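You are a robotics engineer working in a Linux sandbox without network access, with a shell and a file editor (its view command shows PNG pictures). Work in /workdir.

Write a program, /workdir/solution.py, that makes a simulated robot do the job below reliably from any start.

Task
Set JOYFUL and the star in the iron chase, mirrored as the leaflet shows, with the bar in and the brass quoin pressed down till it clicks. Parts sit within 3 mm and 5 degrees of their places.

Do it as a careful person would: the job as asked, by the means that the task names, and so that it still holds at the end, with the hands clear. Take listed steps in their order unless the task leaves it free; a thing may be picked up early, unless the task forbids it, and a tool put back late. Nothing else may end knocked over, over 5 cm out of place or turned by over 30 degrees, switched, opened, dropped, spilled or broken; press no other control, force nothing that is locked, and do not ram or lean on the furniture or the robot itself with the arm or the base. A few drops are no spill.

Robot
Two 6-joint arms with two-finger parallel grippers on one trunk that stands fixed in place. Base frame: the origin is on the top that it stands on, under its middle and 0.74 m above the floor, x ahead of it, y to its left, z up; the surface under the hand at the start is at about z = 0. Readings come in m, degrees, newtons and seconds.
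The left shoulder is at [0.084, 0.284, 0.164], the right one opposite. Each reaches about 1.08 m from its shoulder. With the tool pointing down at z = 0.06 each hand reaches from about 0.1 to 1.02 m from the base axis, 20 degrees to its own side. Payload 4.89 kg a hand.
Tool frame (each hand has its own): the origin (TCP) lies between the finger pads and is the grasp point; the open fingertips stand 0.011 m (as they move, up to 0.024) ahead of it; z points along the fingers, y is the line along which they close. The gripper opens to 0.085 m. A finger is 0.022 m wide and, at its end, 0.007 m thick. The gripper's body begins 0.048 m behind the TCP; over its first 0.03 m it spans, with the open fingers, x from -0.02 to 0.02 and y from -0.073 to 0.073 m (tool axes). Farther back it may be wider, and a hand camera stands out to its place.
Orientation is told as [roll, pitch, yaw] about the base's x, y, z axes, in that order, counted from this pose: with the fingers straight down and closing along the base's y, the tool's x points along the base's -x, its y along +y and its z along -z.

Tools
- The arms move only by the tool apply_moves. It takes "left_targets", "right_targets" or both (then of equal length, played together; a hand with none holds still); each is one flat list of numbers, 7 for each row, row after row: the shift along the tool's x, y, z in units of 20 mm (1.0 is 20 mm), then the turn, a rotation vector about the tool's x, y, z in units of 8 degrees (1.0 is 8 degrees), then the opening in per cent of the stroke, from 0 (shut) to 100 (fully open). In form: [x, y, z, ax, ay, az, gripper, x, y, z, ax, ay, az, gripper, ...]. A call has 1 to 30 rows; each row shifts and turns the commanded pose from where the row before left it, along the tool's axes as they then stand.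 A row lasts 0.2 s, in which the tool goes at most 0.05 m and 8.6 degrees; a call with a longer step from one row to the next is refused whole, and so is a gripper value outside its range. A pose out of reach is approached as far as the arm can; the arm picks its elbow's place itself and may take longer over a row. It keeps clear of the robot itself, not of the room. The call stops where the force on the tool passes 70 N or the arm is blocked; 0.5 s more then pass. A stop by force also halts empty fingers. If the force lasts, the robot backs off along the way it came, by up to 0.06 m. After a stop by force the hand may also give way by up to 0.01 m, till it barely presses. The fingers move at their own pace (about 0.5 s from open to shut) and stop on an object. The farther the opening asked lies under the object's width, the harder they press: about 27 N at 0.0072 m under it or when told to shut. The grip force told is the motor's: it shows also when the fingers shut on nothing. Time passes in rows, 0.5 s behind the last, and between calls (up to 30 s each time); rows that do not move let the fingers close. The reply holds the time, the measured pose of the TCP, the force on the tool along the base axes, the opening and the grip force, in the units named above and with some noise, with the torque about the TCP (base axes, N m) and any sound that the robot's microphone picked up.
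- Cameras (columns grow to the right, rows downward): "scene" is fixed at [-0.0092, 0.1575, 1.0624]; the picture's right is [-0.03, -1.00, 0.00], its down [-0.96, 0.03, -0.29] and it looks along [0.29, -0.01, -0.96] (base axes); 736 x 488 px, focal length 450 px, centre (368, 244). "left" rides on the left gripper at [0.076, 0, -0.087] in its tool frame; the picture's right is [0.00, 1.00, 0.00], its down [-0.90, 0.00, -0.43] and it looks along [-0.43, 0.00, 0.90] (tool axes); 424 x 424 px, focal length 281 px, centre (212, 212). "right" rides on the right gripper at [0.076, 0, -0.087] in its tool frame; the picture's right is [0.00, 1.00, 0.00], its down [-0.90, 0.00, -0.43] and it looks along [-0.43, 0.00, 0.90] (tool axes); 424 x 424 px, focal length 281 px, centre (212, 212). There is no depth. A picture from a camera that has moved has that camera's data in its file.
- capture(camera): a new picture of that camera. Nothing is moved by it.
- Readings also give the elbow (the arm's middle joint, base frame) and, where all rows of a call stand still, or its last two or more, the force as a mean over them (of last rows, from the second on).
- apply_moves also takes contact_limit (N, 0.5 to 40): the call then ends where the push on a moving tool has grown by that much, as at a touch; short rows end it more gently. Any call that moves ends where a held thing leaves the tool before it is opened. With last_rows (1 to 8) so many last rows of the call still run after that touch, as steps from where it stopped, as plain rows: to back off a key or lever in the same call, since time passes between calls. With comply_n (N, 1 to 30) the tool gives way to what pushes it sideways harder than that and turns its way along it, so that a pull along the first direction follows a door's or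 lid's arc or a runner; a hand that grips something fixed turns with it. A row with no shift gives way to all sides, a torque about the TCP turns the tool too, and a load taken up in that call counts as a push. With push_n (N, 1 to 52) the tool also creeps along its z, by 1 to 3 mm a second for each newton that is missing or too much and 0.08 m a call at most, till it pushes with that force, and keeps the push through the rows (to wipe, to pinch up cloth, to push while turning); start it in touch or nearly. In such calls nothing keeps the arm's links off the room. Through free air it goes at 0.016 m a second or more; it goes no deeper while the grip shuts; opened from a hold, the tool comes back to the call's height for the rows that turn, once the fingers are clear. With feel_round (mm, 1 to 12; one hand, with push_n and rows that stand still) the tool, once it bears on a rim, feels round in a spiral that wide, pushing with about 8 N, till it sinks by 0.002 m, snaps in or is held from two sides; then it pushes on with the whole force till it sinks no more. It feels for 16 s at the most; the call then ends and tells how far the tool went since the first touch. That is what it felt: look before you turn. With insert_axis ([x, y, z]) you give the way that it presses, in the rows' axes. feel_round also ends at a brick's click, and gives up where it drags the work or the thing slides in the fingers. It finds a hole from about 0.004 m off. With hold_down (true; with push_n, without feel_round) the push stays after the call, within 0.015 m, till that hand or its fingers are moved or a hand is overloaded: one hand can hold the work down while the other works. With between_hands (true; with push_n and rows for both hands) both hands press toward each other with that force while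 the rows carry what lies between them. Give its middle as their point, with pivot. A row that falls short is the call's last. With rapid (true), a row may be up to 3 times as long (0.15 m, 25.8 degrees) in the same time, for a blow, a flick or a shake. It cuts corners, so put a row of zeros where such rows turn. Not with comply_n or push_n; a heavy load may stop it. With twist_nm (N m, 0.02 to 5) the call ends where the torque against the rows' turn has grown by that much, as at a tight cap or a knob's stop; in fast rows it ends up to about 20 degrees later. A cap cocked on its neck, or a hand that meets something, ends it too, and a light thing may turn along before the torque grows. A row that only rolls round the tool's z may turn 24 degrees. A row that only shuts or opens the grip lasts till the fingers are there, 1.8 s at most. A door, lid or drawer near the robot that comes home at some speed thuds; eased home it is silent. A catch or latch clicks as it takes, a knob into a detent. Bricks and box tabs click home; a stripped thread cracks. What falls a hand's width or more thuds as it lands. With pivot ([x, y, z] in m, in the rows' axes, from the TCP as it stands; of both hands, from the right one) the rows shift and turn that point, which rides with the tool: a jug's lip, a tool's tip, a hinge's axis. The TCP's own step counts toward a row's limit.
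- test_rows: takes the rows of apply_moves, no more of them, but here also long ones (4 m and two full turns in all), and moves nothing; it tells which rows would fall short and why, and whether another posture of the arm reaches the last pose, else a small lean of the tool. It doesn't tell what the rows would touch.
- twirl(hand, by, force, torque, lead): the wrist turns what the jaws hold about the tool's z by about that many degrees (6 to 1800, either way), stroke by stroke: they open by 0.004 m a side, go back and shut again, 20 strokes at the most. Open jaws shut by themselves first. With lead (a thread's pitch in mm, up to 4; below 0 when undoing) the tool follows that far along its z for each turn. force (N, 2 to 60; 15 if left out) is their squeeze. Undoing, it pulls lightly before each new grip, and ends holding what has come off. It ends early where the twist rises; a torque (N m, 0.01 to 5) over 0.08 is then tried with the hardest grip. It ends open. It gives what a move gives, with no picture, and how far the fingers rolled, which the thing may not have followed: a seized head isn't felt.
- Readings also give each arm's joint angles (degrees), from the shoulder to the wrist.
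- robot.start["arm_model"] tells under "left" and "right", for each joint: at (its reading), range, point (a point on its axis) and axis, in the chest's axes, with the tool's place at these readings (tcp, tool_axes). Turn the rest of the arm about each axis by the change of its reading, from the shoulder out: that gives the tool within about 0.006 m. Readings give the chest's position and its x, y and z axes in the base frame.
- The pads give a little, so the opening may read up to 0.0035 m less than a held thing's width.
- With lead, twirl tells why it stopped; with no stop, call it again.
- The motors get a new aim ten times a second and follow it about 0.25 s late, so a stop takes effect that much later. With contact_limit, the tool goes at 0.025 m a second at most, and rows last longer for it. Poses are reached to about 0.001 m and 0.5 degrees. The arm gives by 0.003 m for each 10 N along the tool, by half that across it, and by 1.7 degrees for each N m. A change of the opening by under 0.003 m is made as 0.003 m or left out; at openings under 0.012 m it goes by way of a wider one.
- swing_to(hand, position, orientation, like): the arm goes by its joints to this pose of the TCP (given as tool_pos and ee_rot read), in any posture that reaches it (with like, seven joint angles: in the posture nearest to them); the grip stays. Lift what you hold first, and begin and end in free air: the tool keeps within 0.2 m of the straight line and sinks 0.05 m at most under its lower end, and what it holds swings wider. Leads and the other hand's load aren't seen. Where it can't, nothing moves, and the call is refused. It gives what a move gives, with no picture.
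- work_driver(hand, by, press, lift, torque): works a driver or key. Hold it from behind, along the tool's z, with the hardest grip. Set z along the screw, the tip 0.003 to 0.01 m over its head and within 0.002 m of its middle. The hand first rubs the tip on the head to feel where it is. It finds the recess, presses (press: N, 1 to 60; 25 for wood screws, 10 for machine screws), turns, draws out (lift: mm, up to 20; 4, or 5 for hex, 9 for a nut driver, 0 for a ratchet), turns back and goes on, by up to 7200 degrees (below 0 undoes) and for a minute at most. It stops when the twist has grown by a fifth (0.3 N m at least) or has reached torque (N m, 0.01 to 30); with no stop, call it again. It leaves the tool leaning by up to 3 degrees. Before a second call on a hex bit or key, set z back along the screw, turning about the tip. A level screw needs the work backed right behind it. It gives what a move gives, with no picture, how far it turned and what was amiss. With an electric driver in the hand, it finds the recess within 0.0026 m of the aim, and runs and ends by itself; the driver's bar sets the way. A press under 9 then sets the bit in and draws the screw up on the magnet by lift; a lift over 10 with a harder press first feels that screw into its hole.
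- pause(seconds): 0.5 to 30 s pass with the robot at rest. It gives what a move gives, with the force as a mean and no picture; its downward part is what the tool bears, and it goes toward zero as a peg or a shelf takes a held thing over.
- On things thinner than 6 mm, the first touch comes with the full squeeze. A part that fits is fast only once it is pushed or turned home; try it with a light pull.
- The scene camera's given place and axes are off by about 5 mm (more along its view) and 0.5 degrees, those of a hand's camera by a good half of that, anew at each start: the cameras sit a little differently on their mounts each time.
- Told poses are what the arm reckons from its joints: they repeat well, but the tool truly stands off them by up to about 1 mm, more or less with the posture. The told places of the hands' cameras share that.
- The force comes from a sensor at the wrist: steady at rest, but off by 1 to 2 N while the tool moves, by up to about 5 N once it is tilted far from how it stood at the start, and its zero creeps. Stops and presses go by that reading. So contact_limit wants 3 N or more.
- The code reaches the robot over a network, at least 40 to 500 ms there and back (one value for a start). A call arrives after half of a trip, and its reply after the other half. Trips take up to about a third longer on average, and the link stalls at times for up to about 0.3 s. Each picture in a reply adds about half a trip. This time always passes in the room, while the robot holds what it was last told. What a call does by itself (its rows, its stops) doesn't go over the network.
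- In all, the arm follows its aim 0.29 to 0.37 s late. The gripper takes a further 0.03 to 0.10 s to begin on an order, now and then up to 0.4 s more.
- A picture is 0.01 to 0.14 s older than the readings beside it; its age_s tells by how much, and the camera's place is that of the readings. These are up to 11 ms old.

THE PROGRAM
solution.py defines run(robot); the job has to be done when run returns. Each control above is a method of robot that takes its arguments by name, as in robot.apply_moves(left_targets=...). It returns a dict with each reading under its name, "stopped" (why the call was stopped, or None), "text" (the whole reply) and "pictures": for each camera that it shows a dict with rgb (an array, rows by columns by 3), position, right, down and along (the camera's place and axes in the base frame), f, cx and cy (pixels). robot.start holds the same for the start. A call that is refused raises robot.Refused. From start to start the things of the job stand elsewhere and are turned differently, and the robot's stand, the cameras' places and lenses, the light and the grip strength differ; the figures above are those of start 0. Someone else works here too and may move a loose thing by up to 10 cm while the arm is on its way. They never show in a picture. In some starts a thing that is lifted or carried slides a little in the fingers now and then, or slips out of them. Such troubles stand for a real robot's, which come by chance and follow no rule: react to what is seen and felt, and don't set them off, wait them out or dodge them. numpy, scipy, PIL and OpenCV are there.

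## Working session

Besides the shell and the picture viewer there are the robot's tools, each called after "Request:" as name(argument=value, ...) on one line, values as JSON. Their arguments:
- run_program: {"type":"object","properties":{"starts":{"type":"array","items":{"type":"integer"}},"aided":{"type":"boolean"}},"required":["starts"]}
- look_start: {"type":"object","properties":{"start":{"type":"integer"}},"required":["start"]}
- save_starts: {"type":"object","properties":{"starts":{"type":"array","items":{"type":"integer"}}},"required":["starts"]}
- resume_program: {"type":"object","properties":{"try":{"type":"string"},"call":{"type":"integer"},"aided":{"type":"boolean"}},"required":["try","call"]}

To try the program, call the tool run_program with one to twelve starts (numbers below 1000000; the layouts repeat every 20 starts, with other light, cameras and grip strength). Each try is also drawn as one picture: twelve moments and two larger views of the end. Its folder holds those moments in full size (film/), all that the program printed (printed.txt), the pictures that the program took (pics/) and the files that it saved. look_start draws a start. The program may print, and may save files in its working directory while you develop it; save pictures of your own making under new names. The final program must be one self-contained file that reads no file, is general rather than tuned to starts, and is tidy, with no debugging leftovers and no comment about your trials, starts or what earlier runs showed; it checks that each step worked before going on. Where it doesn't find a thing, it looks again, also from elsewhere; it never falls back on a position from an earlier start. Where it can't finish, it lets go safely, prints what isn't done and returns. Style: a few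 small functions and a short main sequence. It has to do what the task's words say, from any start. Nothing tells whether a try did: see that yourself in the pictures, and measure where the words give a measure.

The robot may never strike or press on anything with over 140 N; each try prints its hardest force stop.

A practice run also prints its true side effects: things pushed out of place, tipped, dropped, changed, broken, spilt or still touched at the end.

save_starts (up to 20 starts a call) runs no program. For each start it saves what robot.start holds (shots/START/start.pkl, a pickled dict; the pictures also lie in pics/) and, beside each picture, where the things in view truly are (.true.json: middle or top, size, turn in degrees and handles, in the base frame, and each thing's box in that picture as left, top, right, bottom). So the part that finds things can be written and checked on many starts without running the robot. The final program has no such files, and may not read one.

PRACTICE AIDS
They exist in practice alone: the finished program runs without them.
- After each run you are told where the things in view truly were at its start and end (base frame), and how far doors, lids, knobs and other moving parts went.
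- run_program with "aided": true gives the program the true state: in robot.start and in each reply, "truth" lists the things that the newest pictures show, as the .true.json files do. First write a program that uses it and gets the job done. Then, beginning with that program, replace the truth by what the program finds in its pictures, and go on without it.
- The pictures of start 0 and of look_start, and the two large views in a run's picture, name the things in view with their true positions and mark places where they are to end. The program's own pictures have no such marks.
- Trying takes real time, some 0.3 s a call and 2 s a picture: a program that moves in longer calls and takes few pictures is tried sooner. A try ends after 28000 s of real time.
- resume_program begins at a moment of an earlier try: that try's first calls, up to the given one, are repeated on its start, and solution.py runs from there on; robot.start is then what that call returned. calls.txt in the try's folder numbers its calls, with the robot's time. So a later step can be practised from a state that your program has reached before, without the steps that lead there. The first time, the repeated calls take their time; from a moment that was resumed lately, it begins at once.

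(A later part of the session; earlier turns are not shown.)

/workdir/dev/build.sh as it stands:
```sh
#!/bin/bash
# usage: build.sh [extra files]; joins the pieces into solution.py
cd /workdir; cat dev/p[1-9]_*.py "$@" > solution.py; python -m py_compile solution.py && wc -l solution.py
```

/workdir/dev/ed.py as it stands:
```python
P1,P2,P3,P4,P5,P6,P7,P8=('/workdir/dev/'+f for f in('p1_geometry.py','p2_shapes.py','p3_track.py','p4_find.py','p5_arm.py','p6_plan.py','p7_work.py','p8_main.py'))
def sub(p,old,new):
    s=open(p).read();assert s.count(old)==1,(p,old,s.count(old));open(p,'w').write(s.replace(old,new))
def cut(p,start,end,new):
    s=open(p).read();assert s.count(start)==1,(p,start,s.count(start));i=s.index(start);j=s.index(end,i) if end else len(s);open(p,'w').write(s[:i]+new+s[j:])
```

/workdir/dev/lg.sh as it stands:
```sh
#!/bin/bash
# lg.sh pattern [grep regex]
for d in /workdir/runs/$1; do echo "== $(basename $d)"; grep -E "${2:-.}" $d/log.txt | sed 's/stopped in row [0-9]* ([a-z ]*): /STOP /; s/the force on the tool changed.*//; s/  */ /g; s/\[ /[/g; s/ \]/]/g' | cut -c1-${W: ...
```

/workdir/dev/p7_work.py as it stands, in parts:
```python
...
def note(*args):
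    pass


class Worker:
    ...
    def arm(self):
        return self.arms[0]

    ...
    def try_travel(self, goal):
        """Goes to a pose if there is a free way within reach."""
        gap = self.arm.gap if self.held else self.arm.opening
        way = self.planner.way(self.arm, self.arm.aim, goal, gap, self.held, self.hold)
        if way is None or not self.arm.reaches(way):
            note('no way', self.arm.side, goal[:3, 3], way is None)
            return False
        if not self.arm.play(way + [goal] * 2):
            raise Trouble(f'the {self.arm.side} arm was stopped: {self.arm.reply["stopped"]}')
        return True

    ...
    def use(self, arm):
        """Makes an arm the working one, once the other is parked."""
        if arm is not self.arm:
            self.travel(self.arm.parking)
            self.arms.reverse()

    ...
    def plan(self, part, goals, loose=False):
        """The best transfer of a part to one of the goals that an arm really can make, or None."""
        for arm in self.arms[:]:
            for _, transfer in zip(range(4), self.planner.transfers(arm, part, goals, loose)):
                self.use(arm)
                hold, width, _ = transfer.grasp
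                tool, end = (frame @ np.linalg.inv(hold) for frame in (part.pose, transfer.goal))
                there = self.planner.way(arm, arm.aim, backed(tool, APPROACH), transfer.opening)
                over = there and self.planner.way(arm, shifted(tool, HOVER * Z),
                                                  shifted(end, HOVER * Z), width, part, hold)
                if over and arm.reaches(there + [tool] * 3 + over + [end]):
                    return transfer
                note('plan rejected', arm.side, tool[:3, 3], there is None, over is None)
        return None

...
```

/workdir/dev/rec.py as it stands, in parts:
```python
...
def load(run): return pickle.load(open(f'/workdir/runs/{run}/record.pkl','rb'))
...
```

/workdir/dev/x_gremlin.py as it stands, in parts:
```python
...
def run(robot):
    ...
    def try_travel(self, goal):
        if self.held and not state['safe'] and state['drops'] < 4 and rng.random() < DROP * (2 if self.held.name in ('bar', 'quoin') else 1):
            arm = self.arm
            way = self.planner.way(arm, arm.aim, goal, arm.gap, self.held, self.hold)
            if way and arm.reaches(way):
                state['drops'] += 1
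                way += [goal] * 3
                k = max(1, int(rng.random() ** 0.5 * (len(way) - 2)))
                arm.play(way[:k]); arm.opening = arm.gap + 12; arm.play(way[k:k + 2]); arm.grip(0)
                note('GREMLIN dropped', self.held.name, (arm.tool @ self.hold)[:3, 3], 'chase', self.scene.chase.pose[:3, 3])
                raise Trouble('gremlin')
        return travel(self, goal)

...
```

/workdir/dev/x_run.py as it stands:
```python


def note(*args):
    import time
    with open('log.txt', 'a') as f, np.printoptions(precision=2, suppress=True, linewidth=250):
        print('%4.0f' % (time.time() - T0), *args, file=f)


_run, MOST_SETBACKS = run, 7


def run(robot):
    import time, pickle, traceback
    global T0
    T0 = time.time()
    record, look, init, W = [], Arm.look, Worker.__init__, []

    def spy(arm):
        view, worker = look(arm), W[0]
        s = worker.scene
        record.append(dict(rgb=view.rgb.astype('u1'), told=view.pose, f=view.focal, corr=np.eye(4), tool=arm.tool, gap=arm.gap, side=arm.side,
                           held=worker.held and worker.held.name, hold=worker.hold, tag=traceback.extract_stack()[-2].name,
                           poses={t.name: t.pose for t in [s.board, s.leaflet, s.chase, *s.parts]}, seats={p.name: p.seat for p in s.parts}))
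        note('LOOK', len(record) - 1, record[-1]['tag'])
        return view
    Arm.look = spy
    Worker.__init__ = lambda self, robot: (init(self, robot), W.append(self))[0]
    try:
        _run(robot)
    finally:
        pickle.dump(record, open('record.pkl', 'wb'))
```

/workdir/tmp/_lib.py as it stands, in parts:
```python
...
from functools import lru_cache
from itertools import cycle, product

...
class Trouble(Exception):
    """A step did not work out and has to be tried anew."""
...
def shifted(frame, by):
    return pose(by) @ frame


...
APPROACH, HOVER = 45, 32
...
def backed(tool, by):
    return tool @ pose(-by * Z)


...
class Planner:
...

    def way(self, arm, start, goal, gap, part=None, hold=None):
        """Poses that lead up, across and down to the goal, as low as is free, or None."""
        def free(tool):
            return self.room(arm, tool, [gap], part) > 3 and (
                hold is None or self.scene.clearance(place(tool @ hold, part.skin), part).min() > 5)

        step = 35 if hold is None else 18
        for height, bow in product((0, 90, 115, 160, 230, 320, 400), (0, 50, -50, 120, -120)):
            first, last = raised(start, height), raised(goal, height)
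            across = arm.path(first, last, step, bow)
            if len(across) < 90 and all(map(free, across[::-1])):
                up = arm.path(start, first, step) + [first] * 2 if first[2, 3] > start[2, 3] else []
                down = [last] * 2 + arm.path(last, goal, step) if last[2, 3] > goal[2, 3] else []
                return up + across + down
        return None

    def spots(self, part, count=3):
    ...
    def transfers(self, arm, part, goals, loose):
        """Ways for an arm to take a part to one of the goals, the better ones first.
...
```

```bash
cd /workdir/dev; python - <<'EOF'
from ed import *
sub(P1, 'from itertools import cycle, product', 'from itertools import cycle, islice, product')
sub(P6, '''    def way(self, arm, start, goal, gap, part=None, hold=None):
        """Poses that lead up, across and down to the goal, as low as is free, or None."""
''', '''    def ways(self, arm, start, goal, gap, part=None, hold=None):
        """Free runs of poses that lead up, across and down to the goal, the lower ones first."""
''')
sub(P6, '''                return up + across + down
        return None
''', '''                yield up + across + down
''')
cut(P7, '''        way = self.planner.way(self.arm, self.arm.aim, goal, gap, self.held, self.hold)''', '''            note('no way',''', '''        ways = self.planner.ways(self.arm, self.arm.aim, goal, gap, self.held, self.hold)
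        way = next(filter(self.arm.reaches, islice(ways, 4)), None)
        if way is None:
''')
sub(P7, "note('no way', self.arm.side, goal[:3, 3], way is None)", "note('no way', self.arm.side, goal[:3, 3])")
cut(P7, '''            for _, transfer in zip(range(4), self.planner.transfers(arm, part, goals, loose)):''', '''                if over and arm.reaches''', '''            for transfer in islice(self.planner.transfers(arm, part, goals, loose), 4):
                self.use(arm)
                hold, width, _ = transfer.grasp
                tool, end = (frame @ np.linalg.inv(hold) for frame in (part.pose, transfer.goal))
                ways_there = self.planner.ways(arm, arm.aim, backed(tool, APPROACH),
                                               transfer.opening)
                ways_over = self.planner.ways(arm, shifted(tool, HOVER * Z),
                                              shifted(end, HOVER * Z), width, part, hold)
                there = next(ways_there, None)
                over = there and next(ways_over, None)
''')
sub(P7, '''            raise Trouble(f'the {self.arm.side} arm was stopped: {self.arm.reply["stopped"]}')''', '''            why = self.arm.reply['stopped'] or 'it fell short'
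            raise Trouble(f'the {self.arm.side} arm did not get there: {why}')''')
EOF
sed -i 's/way = self.planner.way(arm, arm.aim, goal, arm.gap, self.held, self.hold)/way = next(self.planner.ways(arm, arm.aim, goal, arm.gap, self.held, self.hold), None)/' x_gremlin.py; grep -n '\.way(' p*.py x_*.py; sed -n '/def try_travel/,/def travel/p' p7_work.py; sed -n '/def plan/,/def pick/p' p7_work.py
```

```text
    def try_travel(self, goal):
        """Goes to a pose if there is a free way within reach."""
        gap = self.arm.gap if self.held else self.arm.opening
        ways = self.planner.ways(self.arm, self.arm.aim, goal, gap, self.held, self.hold)
        way = next(filter(self.arm.reaches, islice(ways, 4)), None)
        if way is None:
            note('no way', self.arm.side, goal[:3, 3])
            return False
        if not self.arm.play(way + [goal] * 2):
            why = self.arm.reply['stopped'] or 'it fell short'
            raise Trouble(f'the {self.arm.side} arm did not get there: {why}')
        return True

    def travel(self, goal):
    def plan(self, part, goals, loose=False):
        """The best transfer of a part to one of the goals that an arm really can make, or None."""
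        for arm in self.arms[:]:
            for transfer in islice(self.planner.transfers(arm, part, goals, loose), 4):
                self.use(arm)
                hold, width, _ = transfer.grasp
                tool, end = (frame @ np.linalg.inv(hold) for frame in (part.pose, transfer.goal))
                ways_there = self.planner.ways(arm, arm.aim, backed(tool, APPROACH),
                                               transfer.opening)
                ways_over = self.planner.ways(arm, shifted(tool, HOVER * Z),
                                              shifted(end, HOVER * Z), width, part, hold)
                there = next(ways_there, None)
                over = there and next(ways_over, None)
                if over and arm.reaches(there + [tool] * 3 + over + [end]):
                    return transfer
                note('plan rejected', arm.side, tool[:3, 3], there is None, over is None)
        return None

    def pick(self, part, transfer):
```

```bash
cd /workdir/dev; W=170 ./lg.sh '03[0-7]_*' | grep -B7 -A14 'did not close' | grep -E 'pick|gap|TROUBLE|found (J|O|Y|F|U|L|star|bar|quoin) .*|==' | head -120
```

```text
 358 LOOK 50 pick
 358 found bar 0.61 [447. 15. 17.] 178/0 False
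 358 pick bar rolls 0 right hold [-0. 0. 28.4] lean 0 open 28 moved [0.98 -0.6 -0.] [0. -0. 0.33]
 361 gap 0.0 14.0
 362 TROUBLE the fingers did not close on bar 
 375 found bar 0.91 [445. 16. 17.] -2/0 False
 375 found quoin 0.91 [352. -75. 19.] -0/0 False
 382 LOOK 54 pick
 383 found bar 0.59 [447. 15. 17.] -2/0 False
 383 pick bar rolls 0 right hold [-0. 0. 26.4] lean 0 open 28 moved [1.98 -1. -0.] [-0. 0. 0.36]
 385 gap 0.0 14.0
 387 TROUBLE the fingers did not close on bar 
 406 found bar 0.68 [448. 16. 9.] 178/0 False
 407 found quoin 0.60 [351. -75. 19.] 0/0 False
 416 LOOK 58 pick
 184 found bar 0.82 [353. -25. 18.] 0/0 False
 186 found U 0.80 [327. 247. 15.] -99/17 False
 189 found quoin 0.84 [383. 107. 19.] 127/0 False
 199 LOOK 20 pick
 199 found J 1.05 [287. -157. 19.] -56/0 False
 199 pick J rolls 0 right hold [-2.5 0. 26.65] lean 0 open 50 moved [-0.05 0.58 0.01] [0. -0. 0.67]
 204 gap 0.0 36.0
 207 TROUBLE the fingers did not close on J 
 222 found star 0.94 [326. 95. 19.] 178/0 False
 222 found J 0.92 [334. -214. 19.] -56/0 False
 222 found F 0.92 [271. -191. 19.] 122/0 False
 222 found Y 0.88 [159. 130. 19.] -67/0 False
 222 found L 0.86 [297. -72. 19.] 175/0 False
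 222 found O 0.77 [133. -185. 16.] -13/16 False
 225 found bar 0.95 [353. -25. 18.] -0/0 False
 225 found quoin 0.77 [384. 107. 19.] 127/0 False
 226 found U 0.77 [328. 246. 17.] -99/17 False
 236 LOOK 24 pickgrep: /workdir/runs/032_start1000/log.txt: No such file or directory
grep: /workdir/runs/032_start1001/log.txt: No such file or directory
grep: /workdir/runs/032_start1002/log.txt: No such file or directory
grep: /workdir/runs/032_start1003/log.txt: No such file or directory
grep: /workdir/runs/032_start1004/log.txt: No such file or directory
grep: /workdir/runs/032_start1005/log.txt: No such file or directory
grep: /workdir/runs/032_start1006/log.txt: No such file or directory
grep: /workdir/runs/032_start1007/log.txt: No such file or directory
grep: /workdir/runs/032_start1008/log.txt: No such file or directory
grep: /workdir/runs/032_start1009/log.txt: No such file or directory
grep: /workdir/runs/035_start1010/log.txt: No such file or directory
grep: /workdir/runs/035_start1011/log.txt: No such file or directory
grep: /workdir/runs/035_start1012/log.txt: No such file or directory
grep: /workdir/runs/035_start1013/log.txt: No such file or directory
grep: /workdir/runs/035_start1014/log.txt: No such file or directory
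grep: /workdir/runs/035_start1015/log.txt: No such file or directory
grep: /workdir/runs/035_start1016/log.txt: No such file or directory
grep: /workdir/runs/035_start1017/log.txt: No such file or directory
grep: /workdir/runs/035_start1018/log.txt: No such file or directory
grep: /workdir/runs/035_start1020/log.txt: No such file or directory
grep: /workdir/runs/035_start1021/log.txt: No such file or directory
grep: /workdir/runs/035_start1022/log.txt: No such file or directory
```

```bash
cd /workdir/runs; ls 035_start1012/pics | grep png | tr '\n' ' '; echo; ls 035_start1014/pics | grep png | tr '\n' ' '; python - <<'EOF'
import json,glob
for r in ('035_start1012','035_start1014'):
    print(r)
    for f in sorted(glob.glob(f'/workdir/runs/{r}/pics/*.json')):
        j=json.load(open(f))
        if 'position' in j: print(f.split('/')[-1][:-5],[round(x*1000) for x in j['position']],end=' | ')
    print()
EOF
```

```text
000_left.png 000_right.png 000_scene.png 006_scene.png 010_right.png 018_left.png 023_left.png 027_left.png 033_left.png 041_right.png 046_right.png 051_right.png 056_right.png 062_right.png 067_right.png 071_right.png 079_right.png 089_right.png 094_right.png 105_right.png 112_right.png 121_right.png 126_right.png 137_right.png 144_right.png 153_right.png 158_right.png 168_right.png 175_right.png 184_right.png 188_right.png 198_right.png 206_right.png 215_right.png 219_right.png 229_right.png 235_right.png 244_right.png 248_right.png 258_right.png 265_right.png 278_right.png 282_right.png 286_right.png 293_right.png 301_right.png 305_right.png 315_right.png 322_right.png 330_right.png 334_right.png 346_right.png 356_right.png 368_right.png 377_right.png 381_right.png 392_right.png 403_right.png 407_right.png 412_right.png 
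000_left.png 000_right.png 000_scene.png 006_scene.png 011_right.png 019_left.png 024_left.png 029_left.png 034_left.png 042_right.png 047_right.png 052_right.png 057_right.png 063_right.png 068_right.png 073_right.png 081_right.png 091_right.png 096_right.png 107_right.png 118_right.png 127_right.png 132_right.png 143_right.png 150_right.png 159_right.png 164_right.png 174_right.png 181_right.png 190_right.png 194_right.png 204_right.png 211_right.png 220_right.png 224_right.png 234_right.png 240_right.png 254_right.png 258_right.png 262_right.png 269_right.png 279_right.png 283_right.png 293_right.png 299_right.png 308_right.png 312_right.png 322_right.png 328_right.png 337_right.png 341_right.png 355_right.png 364_right.png 377_right.png 385_right.png 389_right.png 401_right.png 413_right.png 417_right.png 421_right.png 035_start1012
000_left [428, 244, 441] | 000_right [430, -239, 417] | 000_scene [76, -2, 1066] | 006_scene [76, -2, 1066] | 010_right [426, -135, 393] | 018_left [259, -4, 191] | 023_left [258, -144, 192] | 027_left [185, -80, 191] | 033_left [261, -246, 191] | 041_right [264, -3, 190] | 046_right [263, -144, 191] | 051_right [188, -79, 190] | 056_right [265, -246, 190] | 062_right [419, -296, 395] | 067_right [419, -126, 394] | 071_right [420, 44, 394] | 079_right [328, 67, 178] | 089_right [205, -206, 171] | 094_right [205, -204, 154] | 105_right [207, -208, 184] | 112_right [292, -240, 122] | 121_right [282, -59, 122] | 126_right [280, -58, 107] | 137_right [282, -39, 131] | 144_right [194, -19, 178] | 153_right [283, -75, 170] | 158_right [280, -70, 155] | 168_right [282, -74, 183] | 175_right [357, -297, 178] | 184_right [282, -52, 169] | 188_right [279, -47, 153] | 198_right [282, -52, 182] | 206_right [234, 44, 180] | 215_right [282, -182, 169]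 | 219_right [281, -179, 153] | 229_right [282, -182, 182] | 235_right [278, -250, 177] | 244_right [281, -155, 168] | 248_right [280, -151, 154] | 258_right [282, -155, 182] | 265_right [276, -49, 178] | 278_right [373, -295, 396] | 282_right [374, -125, 396] | 286_right [373, 46, 394] | 293_right [271, 15, 178] | 301_right [283, -130, 170] | 305_right [281, -127, 154] | 315_right [282, -130, 183] | 322_right [395, -95, 177] | 330_right [215, -49, 166] | 334_right [214, -48, 151] | 346_right [281, -201, 153] | 356_right [281, -201, 167] | 368_right [398, -62, 172] | 377_right [159, -125, 166] | 381_right [158, -125, 151] | 392_right [159, -126, 181] | 403_right [323, -295, 396] | 407_right [323, -125, 395] | 412_right [324, 45, 394] | 
035_start1014
000_left [437, 228, 381] | 000_right [529, -173, 371] | 000_scene [-7, 606, 609] | 006_scene [-7, 606, 609] | 011_right [446, -49, 394] | 019_left [266, 44, 190] | 024_left [264, -97, 191] | 029_left [190, -32, 190] | 034_left [266, -199, 190] | 042_right [266, 47, 190] | 047_right [263, -94, 191] | 052_right [189, -30, 190] | 057_right [265, -196, 190] | 063_right [426, -248, 390] | 068_right [426, -79, 390] | 073_right [426, 90, 389] | 081_right [400, -236, 178] | 091_right [208, -156, 172] | 096_right [206, -154, 156] | 107_right [208, -156, 184] | 118_right [318, -345, 156] | 127_right [285, -234, 150] | 132_right [281, -229, 134] | 143_right [284, -243, 162] | 150_right [224, 141, 169] | 159_right [285, -205, 148] | 164_right [282, -202, 131] | 174_right [284, -216, 159] | 181_right [306, -338, 177] | 190_right [285, -2, 170] | 194_right [282, 2, 154] | 204_right [284, -1, 182] | 211_right [299, 95, 177] | 220_right [284, 22, 170] | 224_right [282, 26, 154] | 234_right [283, 21, 183] | 240_right [387, -158, 177] | 254_right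 [376, -245, 390] | 258_right [376, -75, 389] | 262_right [376, 95, 388] | 269_right [308, -137, 177] | 279_right [284, -104, 171] | 283_right [281, -100, 154] | 293_right [284, -104, 183] | 299_right [317, 68, 178] | 308_right [285, -78, 170] | 312_right [282, -76, 153] | 322_right [283, -79, 181] | 328_right [452, -191, 170] | 337_right [217, 1, 166] | 341_right [218, 0, 151] | 355_right [283, -151, 154] | 364_right [281, -151, 168] | 377_right [296, -5, 176] | 385_right [163, -74, 167] | 389_right [159, -74, 152] | 401_right [160, -75, 178] | 413_right [325, -244, 391] | 417_right [326, -77, 390] | 421_right [326, 93, 390] | 
```

```bash
cd /workdir; bash dev/build.sh dev/x_run.py dev/x_gremlin.py
```

```text
1943 solution.py
```

Request:
run_program(starts=[500,501,502,503,504,505,506,507,508,509,510,511])

```text
start 500: the program ran to its end; ended at 1019 s after 660 calls; force stops 0; side effects: none; picture: runs/039_start500/film.png
truly, at the start (base frame, m): letter j block middle [0.296, 0.043, 0.02], turned 55.0 degrees; letter o block middle [0.399, -0.26, 0.016], turned -177.0 degrees; letter y block middle [0.138, 0.179, 0.018], turned -121.0 degrees; letter f block middle [0.249, -0.22, 0.02], turned -99.0 degrees; letter u block middle [0.265, 0.2, 0.02], turned -113.0 degrees; letter l block middle [0.364, 0.115, 0.02], turned -70.0 degrees; star block middle [0.28, 0.115, 0.02], turned -60.0 degrees; spacing bar middle [0.353, -0.025, 0.017], turned -90.0 degrees; brass quoin middle [0.319, -0.088, 0.019], turned 83.0 degrees; greeting in type leaflet middle [0.54, 0.027, 0.133], turned -94.0 degrees; envelope pack middle [0.57, 0.465, 0.01], turned -83.0 degrees; letterpress board middle [0.265, -0.025, 0.004], turned -90.0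 degrees; wax seal stand leaflet middle [0.559, 0.892, 0.113], turned -90.0 degrees
truly, at the end (base frame, m): letter j block middle [0.233, -0.107, 0.025], turned -90.0 degrees; letter o block middle [0.233, -0.082, 0.025], turned 90.0 degrees; letter y block middle [0.233, -0.054, 0.025], turned -90.0 degrees; letter f block middle [0.233, -0.03, 0.025], turned -90.0 degrees; letter u block middle [0.233, -0.004, 0.025], turned -90.0 degrees; letter l block middle [0.233, 0.02, 0.025], turned -90.0 degrees; star block middle [0.233, 0.047, 0.025], turned -90.0 degrees; spacing bar middle [0.208, -0.025, 0.022], turned -90.0 degrees; brass quoin middle [0.19, -0.025, 0.024], turned -90.0 degrees; jute twine middle [0.58, -0.455, 0.037], turned 90.0 degrees
Setback: the right arm did not get there: stopped in row 16 (right hand): the held thing left the tool; the commanded pose is now the measured one.
Setback: gremlin.
Setback: gremlin.
Setback: gremlin.
Setback: the fingers did not close on quoin.
Setback: gremlin.
Setback: quoin does not lie where it was seen.
Done: all is set and the quoin is home.

start 501: the program ran to its end; ended at 1124 s after 592 calls; force stops 0; side effects: none; picture: runs/039_start501/film.png
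truly, at the start (base frame, m): letter j block middle [0.366, 0.07, 0.02], turned 32.0 degrees; letter o block middle [0.227, -0.286, 0.02], turned -90.0 degrees; letter y block middle [0.139, 0.092, 0.018], turned -123.0 degrees; letter f block middle [0.322, -0.321, 0.02], turned 59.0 degrees; letter u block middle [0.135, 0.029, 0.017], turned 80.0 degrees; letter l block middle [0.362, -0.242, 0.02], turned 66.0 degrees; star block middle [0.308, 0.01, 0.02], turned 107.0 degrees; spacing bar middle [0.329, -0.125, 0.017], turned -61.0 degrees; brass quoin middle [0.358, 0.01, 0.019], turned 80.0 degrees; greeting in type leaflet middle [0.538, -0.1, 0.133], turned -95.0 degrees; envelope pack middle [0.57, 0.365, 0.01], turned -83.0 degrees; letterpress board middle [0.265, -0.125, 0.004], turned -90.0 degrees; iron chase middle [0.215, -0.125, 0.017], turned -90.0 degrees; jute twine middle [0.58, -0.555, 0.037], turned 90.0 degrees
truly, at the end (base frame, m): letter j block middle [0.233, -0.207, 0.025], turned -90.0 degrees; letter o block middle [0.233, -0.183, 0.025], turned -90.0 degrees; letter y block middle [0.234, -0.155, 0.025], turned -90.0 degrees; letter f block middle [0.234, -0.131, 0.025], turned -90.0 degrees; letter u block middle [0.234, -0.105, 0.025], turned -90.0 degrees; letter l block middle [0.234, -0.081, 0.025], turned -90.0 degrees; star block middle [0.234, -0.053, 0.025], turned -90.0 degrees; spacing bar middle [0.209, -0.125, 0.022], turned -90.0 degrees; brass quoin middle [0.19, -0.125, 0.024], turned -90.0 degrees; greeting in type leaflet middle [0.538, -0.1, 0.133], turned -95.0 degrees; envelope pack middle [0.57, 0.365, 0.01], turned -83.0 degrees
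Setback: gremlin.
Setback: gremlin.
Setback: a move was refused: row 1 steps farther than a row can; nothing moved.
Done: all is set and the quoin is home.

start 502: the program ran to its end; ended at 696 s after 412 calls; force stops 0; side effects: none; picture: runs/039_start502/film.png
truly, at the start (base frame, m): letter j block middle [0.431, -0.001, 0.02], turned 72.0 degrees; letter o block middle [0.184, -0.226, 0.017], turned -90.0 degrees; letter y block middle [0.222, 0.14, 0.02], turned -101.0 degrees; letter f block middle [0.325, -0.24, 0.02], turned -10.0 degrees; letter u block middle [0.403, 0.246, 0.017], turned 31.0 degrees; letter l block middle [0.382, -0.236, 0.02], turned 68.0 degrees; star block middle [0.42, -0.151, 0.02], turned -56.0 degrees; spacing bar middle [0.363, -0.014, 0.017], turned -104.0 degrees; brass quoin middle [0.313, -0.189, 0.019], turned 174.0 degrees; greeting in type leaflet middle [0.606, 0.02, 0.133], turned -88.0 degrees; jute twine middle [0.63, -0.455, 0.037], turned 90.0 degrees; letterpress board middle [0.315, -0.025, 0.004], turned -90.0 degrees
truly, at the end (base frame, m): letter j block middle [0.283, -0.107, 0.025], turned -90.0 degrees; letter o block middle [0.283, -0.082, 0.025], turned -90.0 degrees; letter y block middle [0.283, -0.054, 0.025], turned -90.0 degrees; letter f block middle [0.283, -0.03, 0.025], turned -90.0 degrees; letter u block middle [0.283, -0.005, 0.025], turned -90.0 degrees; letter l block middle [0.283, 0.02, 0.025], turned -90.0 degrees; star block middle [0.283, 0.047, 0.025], turned -90.0 degrees; spacing bar middle [0.258, -0.026, 0.022], turned 90.0 degrees; brass quoin middle [0.24, -0.025, 0.024], turned -90.0 degrees
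Setback: gremlin.
Setback: gremlin.
Done: all is set and the quoin is home.

start 503: the program ran to its end; ended at 781 s after 518 calls; force stops 0; side effects: none; picture: runs/039_start503/film.png
truly, at the start (base frame, m): letter j block middle [0.274, 0.106, 0.02], turned 106.0 degrees; letter o block middle [0.201, 0.064, 0.02], turned -163.0 degrees; letter y block middle [0.352, 0.183, 0.02], turned 31.0 degrees; letter f block middle [0.266, -0.243, 0.02], turned -121.0 degrees; letter u block middle [0.295, 0.182, 0.02], turned 47.0 degrees; letter l block middle [0.362, -0.2, 0.02], turned -128.0 degrees; star block middle [0.371, 0.078, 0.02], turned -180.0 degrees; spacing bar middle [0.394, -0.059, 0.014], turned 97.0 degrees; brass quoin middle [0.301, -0.075, 0.019], turned -90.0 degrees; greeting in type leaflet middle [0.548, -0.009, 0.133], turned -90.0 degrees; envelope pack middle [0.57, 0.415, 0.01], turned -83.0 degrees; letterpress board middle [0.265, -0.075, 0.004], turned -90.0 degrees; iron chase middle [0.215, -0.075, 0.017], turned -90.0 degrees
truly, at the end (base frame, m): letter j block middle [0.233, -0.157, 0.025], turned -90.0 degrees; letter o block middle [0.233, -0.132, 0.025], turned -90.0 degrees; letter y block middle [0.233, -0.104, 0.025], turned -90.0 degrees; letter f block middle [0.233, -0.08, 0.025], turned -90.0 degrees; letter u block middle [0.233, -0.054, 0.025], turned -90.0 degrees; letter l block middle [0.233, -0.03, 0.025], turned -90.0 degrees; star block middle [0.233, -0.003, 0.025], turned -90.0 degrees; spacing bar middle [0.208, -0.075, 0.022], turned -90.0 degrees; brass quoin middle [0.19, -0.075, 0.024], turned -90.0 degrees
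Setback: gremlin.
Setback: gremlin.
Setback: O did not come up.
Setback: gremlin.
Setback: gremlin.
Setback: bar does not lie where it was seen.
Setback: gremlin.
Done: all is set and the quoin is home.

start 504: the program ran to its end; ended at 765 s after 432 calls; force stops 0; side effects: none; picture: runs/039_start504/film.png
truly, at the start (base frame, m): letter j block middle [0.426, -0.014, 0.02], turned 169.0 degrees; letter o block middle [0.209, -0.01, 0.02], turned -29.0 degrees; letter y block middle [0.335, 0.078, 0.02], turned 175.0 degrees; letter f block middle [0.344, -0.229, 0.02], turned -74.0 degrees; letter u block middle [0.246, 0.067, 0.02], turned 2.0 degrees; letter l block middle [0.377, -0.3, 0.02], turned -10.0 degrees; star block middle [0.305, -0.005, 0.02], turned 67.0 degrees; spacing bar middle [0.403, -0.175, 0.017], turned -90.0 degrees; brass quoin middle [0.357, -0.104, 0.019], turned -62.0 degrees; greeting in type leaflet middle [0.583, -0.164, 0.133], turned -89.0 degrees; envelope pack middle [0.62, 0.315, 0.01], turned -83.0 degrees; jute twine middle [0.63, -0.605, 0.037], turned 90.0 degrees
truly, at the end (base frame, m): letter j block middle [0.284, -0.257, 0.025], turned -90.0 degrees; letter o block middle [0.284, -0.232, 0.025], turned -90.0 degrees; letter y block middle [0.284, -0.204, 0.025], turned -90.0 degrees; letter f block middle [0.284, -0.18, 0.025], turned -90.0 degrees; letter u block middle [0.284, -0.155, 0.025], turned -90.0 degrees; letter l block middle [0.284, -0.13, 0.025], turned -90.0 degrees; star block middle [0.284, -0.103, 0.025], turned -90.0 degrees; spacing bar middle [0.259, -0.175, 0.022], turned -90.0 degrees; brass quoin middle [0.24, -0.175, 0.024], turned -90.0 degrees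; greeting in type leaflet middle [0.583, -0.164, 0.133], turned -89.0 degrees; envelope pack middle [0.62, 0.315, 0.01], turned -83.0 degrees
Setback: gremlin.
Setback: gremlin.
Done: all is set and the quoin is home.

start 505: the program ran to its end; ended at 1714 s after 969 calls; force stops 0; side effects: none; picture: runs/039_start505/film.png
truly, at the start (base frame, m): letter j block middle [0.397, 0.162, 0.02], turned -135.0 degrees; letter o block middle [0.221, -0.246, 0.02], turned 83.0 degrees; letter y block middle [0.256, 0.149, 0.02], turned 147.0 degrees; letter f block middle [0.302, -0.241, 0.02], turned 125.0 degrees; letter u block middle [0.365, 0.23, 0.02], turned -9.0 degrees; letter l block middle [0.346, -0.099, 0.02], turned -30.0 degrees; star block middle [0.345, 0.062, 0.02], turned 96.0 degrees; spacing bar middle [0.403, -0.025, 0.017], turned -90.0 degrees; brass quoin middle [0.351, -0.025, 0.019], turned -90.0 degrees; greeting in type leaflet middle [0.579, 0.043, 0.133], turned -90.0 degrees; envelope pack middle [0.62, 0.465, 0.01], turned -83.0 degrees; letterpress board middle [0.315, -0.025, 0.004], turned -90.0 degrees; iron chase middle [0.265, -0.025, 0.017], turned -90.0 degrees; jute twine middle [0.63, -0.455, 0.037], turned 90.0 degrees
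truly, at the end (base frame, m): letter j block middle [0.283, -0.106, 0.025], turned -90.0 degrees; letter o block middle [0.283, -0.082, 0.025], turned 90.0 degrees; letter y block middle [0.283, -0.054, 0.025], turned -90.0 degrees; letter f block middle [0.283, -0.03, 0.025], turned -90.0 degrees; letter u block middle [0.283, -0.004, 0.025], turned -90.0 degrees; letter l block middle [0.283, 0.02, 0.025], turned -90.0 degrees; star block middle [0.282, 0.048, 0.025], turned -90.0 degrees; spacing bar middle [0.258, -0.025, 0.022], turned 90.0 degrees; brass quoin middle [0.239, -0.025, 0.024], turned -90.0 degrees; greeting in type leaflet middle [0.579, 0.043, 0.133], turned -90.0 degrees
Setback: the right arm did not get there: stopped in row 15 (right hand): the held thing left the tool; the commanded pose is now the measured one.
Setback: U did not come up.
Setback: the right arm did not get there: stopped in row 10 (right hand): the held thing left the tool; the commanded pose is now the measured one.
Setback: gremlin.
Setback: gremlin.
Setback: gremlin.
Setback: the quoin does not click.
Setback: bar does not sit in its place.
Setback: bar does not sit in its place.
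Setback: bar does not sit in its place.
Setback: bar does not sit in its place.
Setback: bar does not sit in its place.
Setback: bar does not sit in its place.
Setback: gremlin.
Setback: gremlin.
Setback: the left arm did not get there: stopped in row 21 (left hand): the held thing left the tool; the commanded pose is now the measured one.
Done: all is set and the quoin is home.

start 506: the program ran to its end; ended at 1269 s after 693 calls; force stops 0; side effects: none; picture: runs/039_start506/film.png
truly, at the start (base frame, m): letter j block middle [0.254, 0.077, 0.02], turned 162.0 degrees; letter o block middle [0.116, -0.261, 0.02], turned -14.0 degrees; letter y block middle [0.232, 0.163, 0.02], turned -35.0 degrees; letter f block middle [0.344, -0.29, 0.017], turned 86.0 degrees; letter u block middle [0.14, 0.171, 0.02], turned -132.0 degrees; letter l block middle [0.254, -0.233, 0.02], turned -155.0 degrees; star block middle [0.25, 0.01, 0.02], turned -93.0 degrees; spacing bar middle [0.303, -0.075, 0.017], turned -90.0 degrees; brass quoin middle [0.251, -0.075, 0.019], turned -90.0 degrees; envelope pack middle [0.52, 0.415, 0.01], turned -83.0 degrees; greeting in type leaflet middle [0.483, 0.053, 0.133], turned -94.0 degrees; letterpress board middle [0.215, -0.075, 0.004], turned -90.0 degrees
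truly, at the end (base frame, m): letter j block middle [0.183, -0.157, 0.025], turned -90.0 degrees; letter o block middle [0.183, -0.133, 0.025], turned -90.0 degrees; letter y block middle [0.183, -0.105, 0.025], turned -90.0 degrees; letter f block middle [0.183, -0.08, 0.025], turned -90.0 degrees; letter u block middle [0.183, -0.055, 0.025], turned -90.0 degrees; letter l block middle [0.183, -0.031, 0.025], turned -90.0 degrees; star block middle [0.183, -0.003, 0.025], turned -90.0 degrees; spacing bar middle [0.158, -0.075, 0.022], turned -90.0 degrees; brass quoin middle [0.139, -0.075, 0.024], turned 90.0 degrees; greeting in type leaflet middle [0.483, 0.053, 0.133], turned -94.0 degrees
Setback: gremlin.
Setback: quoin does not lie where it was seen.
Setback: quoin does not lie where it was seen.
Setback: quoin does not lie where it was seen.
Setback: gremlin.
Setback: quoin does not lie where it was seen.
Done: all is set and the quoin is home.

start 507: the program ran to its end; ended at 1087 s after 745 calls; force stops 0; side effects: none; picture: runs/039_start507/film.png
truly, at the start (base frame, m): letter j block middle [0.353, -0.021, 0.02], turned -129.0 degrees; letter o block middle [0.316, -0.346, 0.017], turned -137.0 degrees; letter y block middle [0.208, 0.071, 0.02], turned -74.0 degrees; letter f block middle [0.322, -0.236, 0.02], turned 85.0 degrees; letter u block middle [0.197, 0.179, 0.02], turned 46.0 degrees; letter l block middle [0.42, -0.236, 0.02], turned -167.0 degrees; star block middle [0.384, 0.077, 0.02], turned -134.0 degrees; spacing bar middle [0.403, -0.075, 0.017], turned -90.0 degrees; brass quoin middle [0.343, -0.11, 0.019], turned -107.0 degrees; greeting in type leaflet middle [0.577, -0.072, 0.133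], turned -87.0 degrees; letterpress board middle [0.315, -0.075, 0.004], turned -90.0 degrees; envelope pack middle [0.62, 0.415, 0.01], turned -83.0 degrees; iron chase middle [0.265, -0.075, 0.017], turned -90.0 degrees; jute twine middle [0.63, -0.505, 0.037], turned 90.0 degrees
truly, at the end (base frame, m): letter j block middle [0.284, -0.157, 0.025], turned -90.0 degrees; letter o block middle [0.284, -0.132, 0.025], turned -90.0 degrees; letter y block middle [0.284, -0.104, 0.025], turned -90.0 degrees; letter f block middle [0.284, -0.08, 0.025], turned -90.0 degrees; letter u block middle [0.284, -0.054, 0.025], turned -90.0 degrees; letter l block middle [0.284, -0.03, 0.025], turned -90.0 degrees; star block middle [0.284, -0.003, 0.025], turned -90.0 degrees; spacing bar middle [0.259, -0.075, 0.022], turned -90.0 degrees; brass quoin middle [0.24, -0.075, 0.024], turned -90.0 degrees; greeting in type leaflet middle [0.577, -0.072, 0.133], turned -87.0 degrees
Setback: bar did not come up.
Setback: gremlin.
Setback: quoin does not lie where it was seen.
Setback: gremlin.
Setback: the left arm did not get there: stopped in row 3 (left hand): the held thing left the tool; the commanded pose is now the measured one.
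Setback: gremlin.
Setback: the quoin does not click.
Done: all is set and the quoin is home.

start 508: the program ran to its end; ended at 1083 s after 582 calls; force stops 0; side effects: none; picture: runs/039_start508/film.png
truly, at the start (base frame, m): letter j block middle [0.302, 0.183, 0.02], turned -110.0 degrees; letter o block middle [0.394, -0.284, 0.02], turned -40.0 degrees; letter y block middle [0.276, 0.134, 0.02], turned -120.0 degrees; letter f block middle [0.298, -0.162, 0.02], turned 157.0 degrees; letter l block middle [0.361, -0.083, 0.02], turned -114.0 degrees; star block middle [0.392, 0.127, 0.02], turned 135.0 degrees; spacing bar middle [0.403, -0.025, 0.017], turned -90.0 degrees; brass quoin middle [0.327, 0.126, 0.019], turned -82.0 degrees; greeting in type leaflet middle [0.596, -0.087, 0.133], turned -95.0 degrees; envelope pack middle [0.62, 0.465, 0.01], turned -83.0 degrees; letterpress board middle [0.315, -0.025, 0.004], turned -90.0 degrees; iron chase middle [0.265, -0.025, 0.017], turned -90.0 degrees
truly, at the end (base frame, m): letter j block middle [0.284, -0.107, 0.025], turned -90.0 degrees; letter o block middle [0.284, -0.083, 0.025], turned -90.0 degrees; letter y block middle [0.284, -0.055, 0.025], turned -90.0 degrees; letter f block middle [0.284, -0.03, 0.025], turned -90.0 degrees; letter u block middle [0.284, -0.005, 0.025], turned -90.0 degrees; letter l block middle [0.284, 0.02, 0.025], turned -90.0 degrees; star block middle [0.284, 0.047, 0.025], turned -90.0 degrees; spacing bar middle [0.259, -0.026, 0.022], turned -90.0 degrees; brass quoin middle [0.24, -0.025, 0.024], turned -90.0 degrees; greeting in type leaflet middle [0.596, -0.087, 0.133], turned -95.0 degrees
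Setback: gremlin.
Setback: gremlin.
Setback: bar had to be slid along.
Setback: gremlin.
Setback: gremlin.
Done: all is set and the quoin is home.

start 509: the program ran to its end; ended at 732 s after 430 calls; force stops 0; side effects: none; picture: runs/039_start509/film.png
truly, at the start (base frame, m): letter j block middle [0.427, 0.063, 0.02], turned 37.0 degrees; letter o block middle [0.27, -0.294, 0.02], turned 76.0 degrees; letter y block middle [0.245, 0.058, 0.02], turned 96.0 degrees; letter f block middle [0.34, -0.309, 0.02], turned -24.0 degrees; letter u block middle [0.204, 0.131, 0.02], turned -165.0 degrees; letter l block middle [0.445, -0.255, 0.017], turned -37.0 degrees; star block middle [0.301, 0.091, 0.02], turned 105.0 degrees; spacing bar middle [0.403, -0.125, 0.017], turned -90.0 degrees; brass quoin middle [0.354, -0.151, 0.019], turned 136.0 degrees; greeting in type leaflet middle [0.591, -0.103, 0.133], turned -87.0 degrees; envelope pack middle [0.62, 0.365, 0.01], turned -83.0 degrees; letterpress board middle [0.315, -0.125, 0.004], turned -90.0 degrees; iron chase middle [0.265, -0.125, 0.017], turned -90.0 degrees; jute twine middle [0.63, -0.555, 0.037], turned 90.0 degrees
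truly, at the end (base frame, m): letter j block middle [0.284, -0.207, 0.025], turned -90.0 degrees; letter o block middle [0.284, -0.182, 0.025], turned 90.0 degrees; letter y block middle [0.284, -0.154, 0.025], turned -90.0 degrees; letter f block middle [0.284, -0.13, 0.025], turned -90.0 degrees; letter u block middle [0.284, -0.105, 0.025], turned -90.0 degrees; letter l block middle [0.284, -0.08, 0.025], turned -90.0 degrees; star block middle [0.284, -0.053, 0.025], turned -90.0 degrees; spacing bar middle [0.259, -0.125, 0.022], turned -90.0 degrees; brass quoin middle [0.24, -0.125, 0.024], turned 90.0 degrees; greeting in type leaflet middle [0.591, -0.103, 0.133], turned -87.0 degrees
Setback: gremlin.
Setback: gremlin.
Done: all is set and the quoin is home.

start 510: the program ran to its end; ended at 1254 s after 668 calls; force stops 0; side effects: none; picture: runs/039_start510/film.png
truly, at the start (base frame, m): letter j block middle [0.463, -0.02, 0.009], turned -90.0 degrees; letter y block middle [0.207, 0.002, 0.02], turned -67.0 degrees; letter f block middle [0.325, -0.325, 0.02], turned -170.0 degrees; letter u block middle [0.337, 0.076, 0.02], turned -178.0 degrees; letter l block middle [0.419, -0.379, 0.02], turned -120.0 degrees; star block middle [0.302, 0.015, 0.02], turned -136.0 degrees; spacing bar middle [0.403, -0.175, 0.017], turned -90.0 degrees; brass quoin middle [0.349, -0.093, 0.019], turned 88.0 degrees; greeting in type leaflet middle [0.59, -0.164, 0.133], turned -84.0 degrees; jute twine middle [0.63, -0.605, 0.037], turned 90.0 degrees; envelope pack middle [0.62, 0.315, 0.01], turned -83.0 degrees; letterpress board middle [0.315, -0.175, 0.004], turned -90.0 degrees; iron chase middle [0.265, -0.175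, 0.017], turned -90.0 degrees
truly, at the end (base frame, m): letter j block middle [0.283, -0.257, 0.025], turned -90.0 degrees; letter o block middle [0.283, -0.232, 0.025], turned 90.0 degrees; letter y block middle [0.283, -0.204, 0.025], turned -90.0 degrees; letter f block middle [0.283, -0.18, 0.025], turned -90.0 degrees; letter u block middle [0.283, -0.155, 0.025], turned -90.0 degrees; letter l block middle [0.283, -0.13, 0.025], turned -90.0 degrees; star block middle [0.283, -0.103, 0.025], turned -90.0 degrees; spacing bar middle [0.258, -0.175, 0.022], turned -90.0 degrees; brass quoin middle [0.24, -0.175, 0.024], turned -90.0 degrees; greeting in type leaflet middle [0.59, -0.164, 0.133], turned -84.0 degrees; envelope pack middle [0.62, 0.315, 0.01], turned -83.0 degrees
Setback: gremlin.
Setback: gremlin.
Setback: the right arm did not get there: stopped in row 30 (right hand): the held thing left the tool; the commanded pose is now the measured one.
Setback: gremlin.
Setback: quoin does not lie where it was seen.
Setback: gremlin.
Done: all is set and the quoin is home.

start 511: the program ran to its end; ended at 1081 s after 622 calls; force stops 0; side effects: none; picture: runs/039_start511/film.png
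truly, at the start (base frame, m): letter j block middle [0.296, 0.127, 0.02], turned -16.0 degrees; letter o block middle [0.383, -0.307, 0.02], turned -164.0 degrees; letter y block middle [0.245, 0.07, 0.02], turned 80.0 degrees; letter f block middle [0.457, -0.28, 0.012], turned -142.0 degrees; letter u block middle [0.237, 0.155, 0.02], turned -21.0 degrees; letter l block middle [0.326, -0.244, 0.02], turned 177.0 degrees; star block middle [0.359, 0.052, 0.02], turned -65.0 degrees; spacing bar middle [0.447, 0.016, 0.009], turned -92.0 degrees; brass quoin middle [0.351, -0.075, 0.019], turned -90.0 degrees; greeting in type leaflet middle [0.586, -0.107, 0.133], turned -95.0 degrees; envelope pack middle [0.62, 0.415, 0.01], turned -83.0 degrees; letterpress board middle [0.315, -0.075, 0.004], turned -90.0 degrees; iron chase middle [0.265, -0.075, 0.017], turned -90.0 degrees; jute twine middle [0.63, -0.505, 0.037], turned 90.0 degrees
truly, at the end (base frame, m): letter j block middle [0.283, -0.157, 0.025], turned -90.0 degrees; letter o block middle [0.283, -0.132, 0.025], turned -90.0 degrees; letter y block middle [0.283, -0.104, 0.025], turned -90.0 degrees; letter f block middle [0.283, -0.08, 0.025], turned -90.0 degrees; letter u block middle [0.283, -0.055, 0.025], turned -90.0 degrees; letter l block middle [0.284, -0.03, 0.025], turned -90.0 degrees; star block middle [0.283, -0.003, 0.025], turned -90.0 degrees; spacing bar middle [0.258, -0.075, 0.022], turned -90.0 degrees; brass quoin middle [0.24, -0.075, 0.024], turned -90.0 degrees; greeting in type leaflet middle [0.586, -0.107, 0.133], turned -95.0 degrees
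Setback: F does not lie where it was seen.
Setback: F does not lie where it was seen.
Setback: F does not lie where it was seen.
Setback: gremlin.
Setback: F does not lie where it was seen.
Setback: F does not lie where it was seen.
Setback: gremlin.
Setback: gremlin.
Setback: gremlin.
Done: all is set and the quoin is home.
```

```bash
cd /workdir/dev; W=150 ./lg.sh '039_start511' 'TROUBLE|found F|pick|GREM' | sed -n '1,45p'; W=170 ./lg.sh '039_start505' 'TROUBLE|found (bar|quoin)|pick |GREM|press|SEAT (bar|quoin)|squeeze|inspect|feel' | tail -75
```

```text
== 039_start511
 98 LOOK 12 pick
 98 pick J rolls 0 right hold [-0. 0. 26.65] lean 0 open 50 moved [0.22 -0.81 0.01] [-0.01 0. -0.02]
 134 LOOK 16 pick
 134 pick O rolls 0 right hold [-0. 0. 26.65] lean 0 open 50 moved [0.47 0.09 0.02] [0.01 0. -0.02]
 179 LOOK 20 pick
 179 pick Y rolls 0 right hold [-2.5 0. 26.65] lean 0 open 50 moved [0.22 -0.56 0.01] [-0. -0. -0.38]
 252 found F 0.61 [457. -281. 12.] 92/90 False
 270 LOOK 27 pick
 270 TROUBLE F does not lie where it was seen 
 342 found F 0.50 [350. -70. 41.] -90/90 False
 361 LOOK 31 pick
 361 TROUBLE F does not lie where it was seen 
 477 found F 0.58 [457. -281. 12.] -87/90 False
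 499 LOOK 35 pick
 499 TROUBLE F does not lie where it was seen 
 593 found F 0.54 [457. -280. 11.] 91/85 False
 613 LOOK 39 pick
 616 found F 0.65 [457. -280. 12.] 92/90 False
 616 pick F rolls 1 right hold [-2.5 0. 22.9] lean 0 open 50 moved [-0.34 0.37 0.19] [4.81 0.27 0.19]
 625 GREMLIN dropped F [436.55 -173.36 45.9] chase [265.09 -74.72 13.51]
 625 TROUBLE gremlin 
 700 found F 0.46 [454. -192. 12.] 62/180 False
 723 LOOK 43 pick
 723 TROUBLE F does not lie where it was seen 
 805 found F 0.41 [356. -61. 41.] -91/90 False
 825 LOOK 47 pick
 825 TROUBLE F does not lie where it was seen 
 912 found F 0.41 [454. -193. 12.] 62/180 False
 939 LOOK 51 pick
 939 found F 0.54 [454. -192. 12.] 62/180 False
 939 pick F rolls 2 right hold [0. 0. 31.1] lean 45 open 50 moved [0.4 0.28 0.] [0. -0. 0.38]
 972 LOOK 53 pick
 972 found F 0.94 [375. 146. 20.] -1/90 False
 972 pick F rolls 1 right hold [-0. 0. 31.1] lean 45 open 50 moved [0.11 0.86 0.01] [-0.01 0.88 -0.]
 998 LOOK 55 pick
 998 found F 0.96 [375. 146. 19.] -0/0 False
 998 pick F rolls 0 right hold [2.5 0. 26.65] lean 0 open 50 moved [0.13 0.5 0.01] [-0. 0. -0.34]
1036 LOOK 59 pick
1036 pick U rolls 0 right hold [-0. 0. 26.65] lean 0 open 50 moved [0.57 -0.33 0.01] [0. 0. 0.17]
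1046 GREMLIN dropped U [276.54 -19.52 55.57] chase [265.08 -74.84 13.53]
1046 TROUBLE gremlin 
1103 LOOK 63 pick
1103 pick U rolls 1 right hold [0. 0. 32.07] lean 30 open 50 moved [0.2 0.07 0.02] [0. 0.12 -0.]
1124 LOOK 65 pick
1003 TROUBLE bar does not sit in its place 
1019 found bar 0.72 [258. -24. 23.] 0/0 True
1059 found quoin 0.43 [242. -25. 24.] -156/90 False
1088 squeeze bar 59.5 [-0.1 -0.4 0.2] 11.1
1093 LOOK 84 inspect
1093 SEAT bar fit 0.81 score 0.81 31 [-0.18 4.78 -0.] free 0.81 [-0.22 4.77 -0.] 0.3
1093 TROUBLE bar does not sit in its place 
1109 found bar 0.66 [257. -25. 23.] 0/0 True
1149 found quoin 0.51 [237. -25. 32.] 180/119 False
1175 squeeze bar 59.5 [-0.2 -0.4 0.5] 11.8
1179 LOOK 89 inspect
1179 SEAT bar fit 0.77 score 0.77 40 [-0.19 4.82 -0.] free 0.77 [-0.14 4.84 0.] 0.4
1179 TROUBLE bar does not sit in its place 
1192 found bar 0.73 [258. -24. 23.] 0/0 True
1234 found quoin 0.55 [238. -25. 32.] -178/113 False
1256 squeeze bar 59.5 [2.9 -0.5 -0.1] 11.2
1259 LOOK 94 inspect
1259 SEAT bar fit 0.78 score 0.78 30 [-0.15 4.58 0.] free 0.78 [-0.14 4.58 0.] 0.1
1259 TROUBLE bar does not sit in its place 
1272 found bar 0.79 [258. -24. 23.] 0/0 True
1305 found quoin 0.64 [238. -25. 30.] 2/58 False
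1329 squeeze bar 59.5 [-0.5 0.2 3.5] 11.4
1332 LOOK 99 inspect
1333 SEAT bar fit 0.86 score 0.86 30 [-0.14 4.6 0.] free 0.87 [-0.24 4.56 -0.01] 0.7
1333 TROUBLE bar does not sit in its place 
1347 found bar 0.73 [258. -25. 23.] 0/0 True
1384 found quoin 0.51 [240. -25. 32.] 2/69 False
1408 squeeze bar 59.5 [0.1 -0.2 -0.3] 11.3
1412 LOOK 104 inspect
1412 SEAT bar fit 0.80 score 0.80 29 [-0.11 4.59 0.] free 0.80 [-0.08 4.6 0.] 0.2
1412 TROUBLE bar does not sit in its place 
1424 found bar 0.72 [257. -25. 23.] 0/0 True
1453 found quoin 0.55 [237. -25. 33.] -178/119 False
1484 squeeze bar 59.5 [-0.4 0.2 0.1] 11.5
1487 LOOK 109 inspect
1487 SEAT bar fit 0.81 score 0.81 30 [-0.09 0.17 -0.] free 0.81 [-0.05 0.19 0.01] 0.3
1494 found quoin 0.78 [238. -26. 32.] -180/57 False
1501 found quoin 0.88 [238. -25. 32.] 180/57 False
1501 pick quoin rolls 1 left hold [0. 0. 28.85] lean 12 open 64 moved [-0.1 0.24 0.46] [-0.26 0.11 -0.08]
1513 GREMLIN dropped quoin [376.53 -5.28 50.71] chase [264.34 -24.98 13.55]
1513 TROUBLE gremlin 
1525 SEAT bar fit 0.86 score 0.86 178 [0.01 0.18 0.] free 0.88 [0.36 0.19 0.55] 1.8
1527 found quoin 0.64 [378. 22. 19.] 90/0 False
1542 squeeze bar 59.5 [-0.9 -0.2 0.1] 11.2
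1546 LOOK 116 inspect
1546 SEAT bar fit 0.85 score 0.85 57 [-0.14 0.01 0.] free 0.94 [-0.09 0.02 0.15] 0.4
1551 feel True [-0.33 0.04 0.25] 0.5
1561 found quoin 0.67 [378. 22. 20.] 82/90 False
1567 found quoin 1.06 [378. 24. 19.] 78/90 False
1567 pick quoin rolls 1 left hold [0. 0. 28.85] lean 45 open 64 moved [-0.01 1.55 -0.04] [-0.34 -0. -0.]
1585 GREMLIN dropped quoin [375.57 -25.02 49.83] chase [264.27 -24.78 13.55]
1585 TROUBLE gremlin 
1616 SEAT bar fit 0.94 score 0.94 152 [-0.16 0.08 0.] free 0.95 [0.21 0.14 0.75] 0.6
1631 found quoin 0.54 [352. -25. 19.] -173/85 False
1672 squeeze bar 60.199999999999996 [2.9 -0.7 -0.3] 10.5
1679 LOOK 123 inspect
1679 SEAT bar fit 0.93 score 0.93 57 [-0.17 0.01 0.] free 0.96 [-0.15 0.03 0.19] 0.2
1691 feel True [0.83 -0.63 0.04] -0.1
1712 found quoin 0.67 [353. -25. 20.] 6/90 False
1728 found quoin 1.11 [352. -25. 20.] -12/90 False
1728 pick quoin rolls 1 left hold [-2.5 0. 21.] lean 30 open 64 moved [-0.81 -0.6 0.01] [-0.25 -0. -0.]
1747 TROUBLE the left arm did not get there: STOP the held thing left the tool; the commanded pose is now the measured one 
1774 SEAT bar fit 0.87 score 0.87 162 [-0.14 0.01 0.] free 0.90 [0.19 0.15 0.87] 0.7
1775 found quoin 0.86 [384. 27. 19.] 69/0 False
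1797 squeeze bar 60.199999999999996 [-0.4 -0.2 0.2] 11.4
1805 LOOK 130 inspect
1806 SEAT bar fit 0.90 score 0.90 57 [-0.17 -0.05 0.] free 0.93 [-0.04 -0.05 -0.03] 1.1
1816 feel True [0.66 -0.71 0.54] -0.19999999999999998
1832 found quoin 0.88 [384. 26. 19.] 69/0 False
1832 pick quoin rolls 0 left hold [2.5 0. 26.5] lean 0 open 64 moved [0.32 -0.65 0.01] [0. 0.01 0.26]
1890 LOOK 134 inspect
1890 SEAT quoin fit 0.91 score 0.91 50 [0.54 -0.29 2.06] free 0.94 [0.3 -0.26 2.04] 1.3
1906 press 20 34.1 [-3.9 4.8 21.4] True None
1924 SEAT bar fit 0.88 score 0.88 151 [-0.15 0.14 0.] free 0.88 [0.04 0.1 0.38] 0.8
1924 SEAT quoin fit 0.83 score 0.83 162 [-0. -0.03 0.59] free 0.85 [-0.91 -0.03 0.41] 4.8
```

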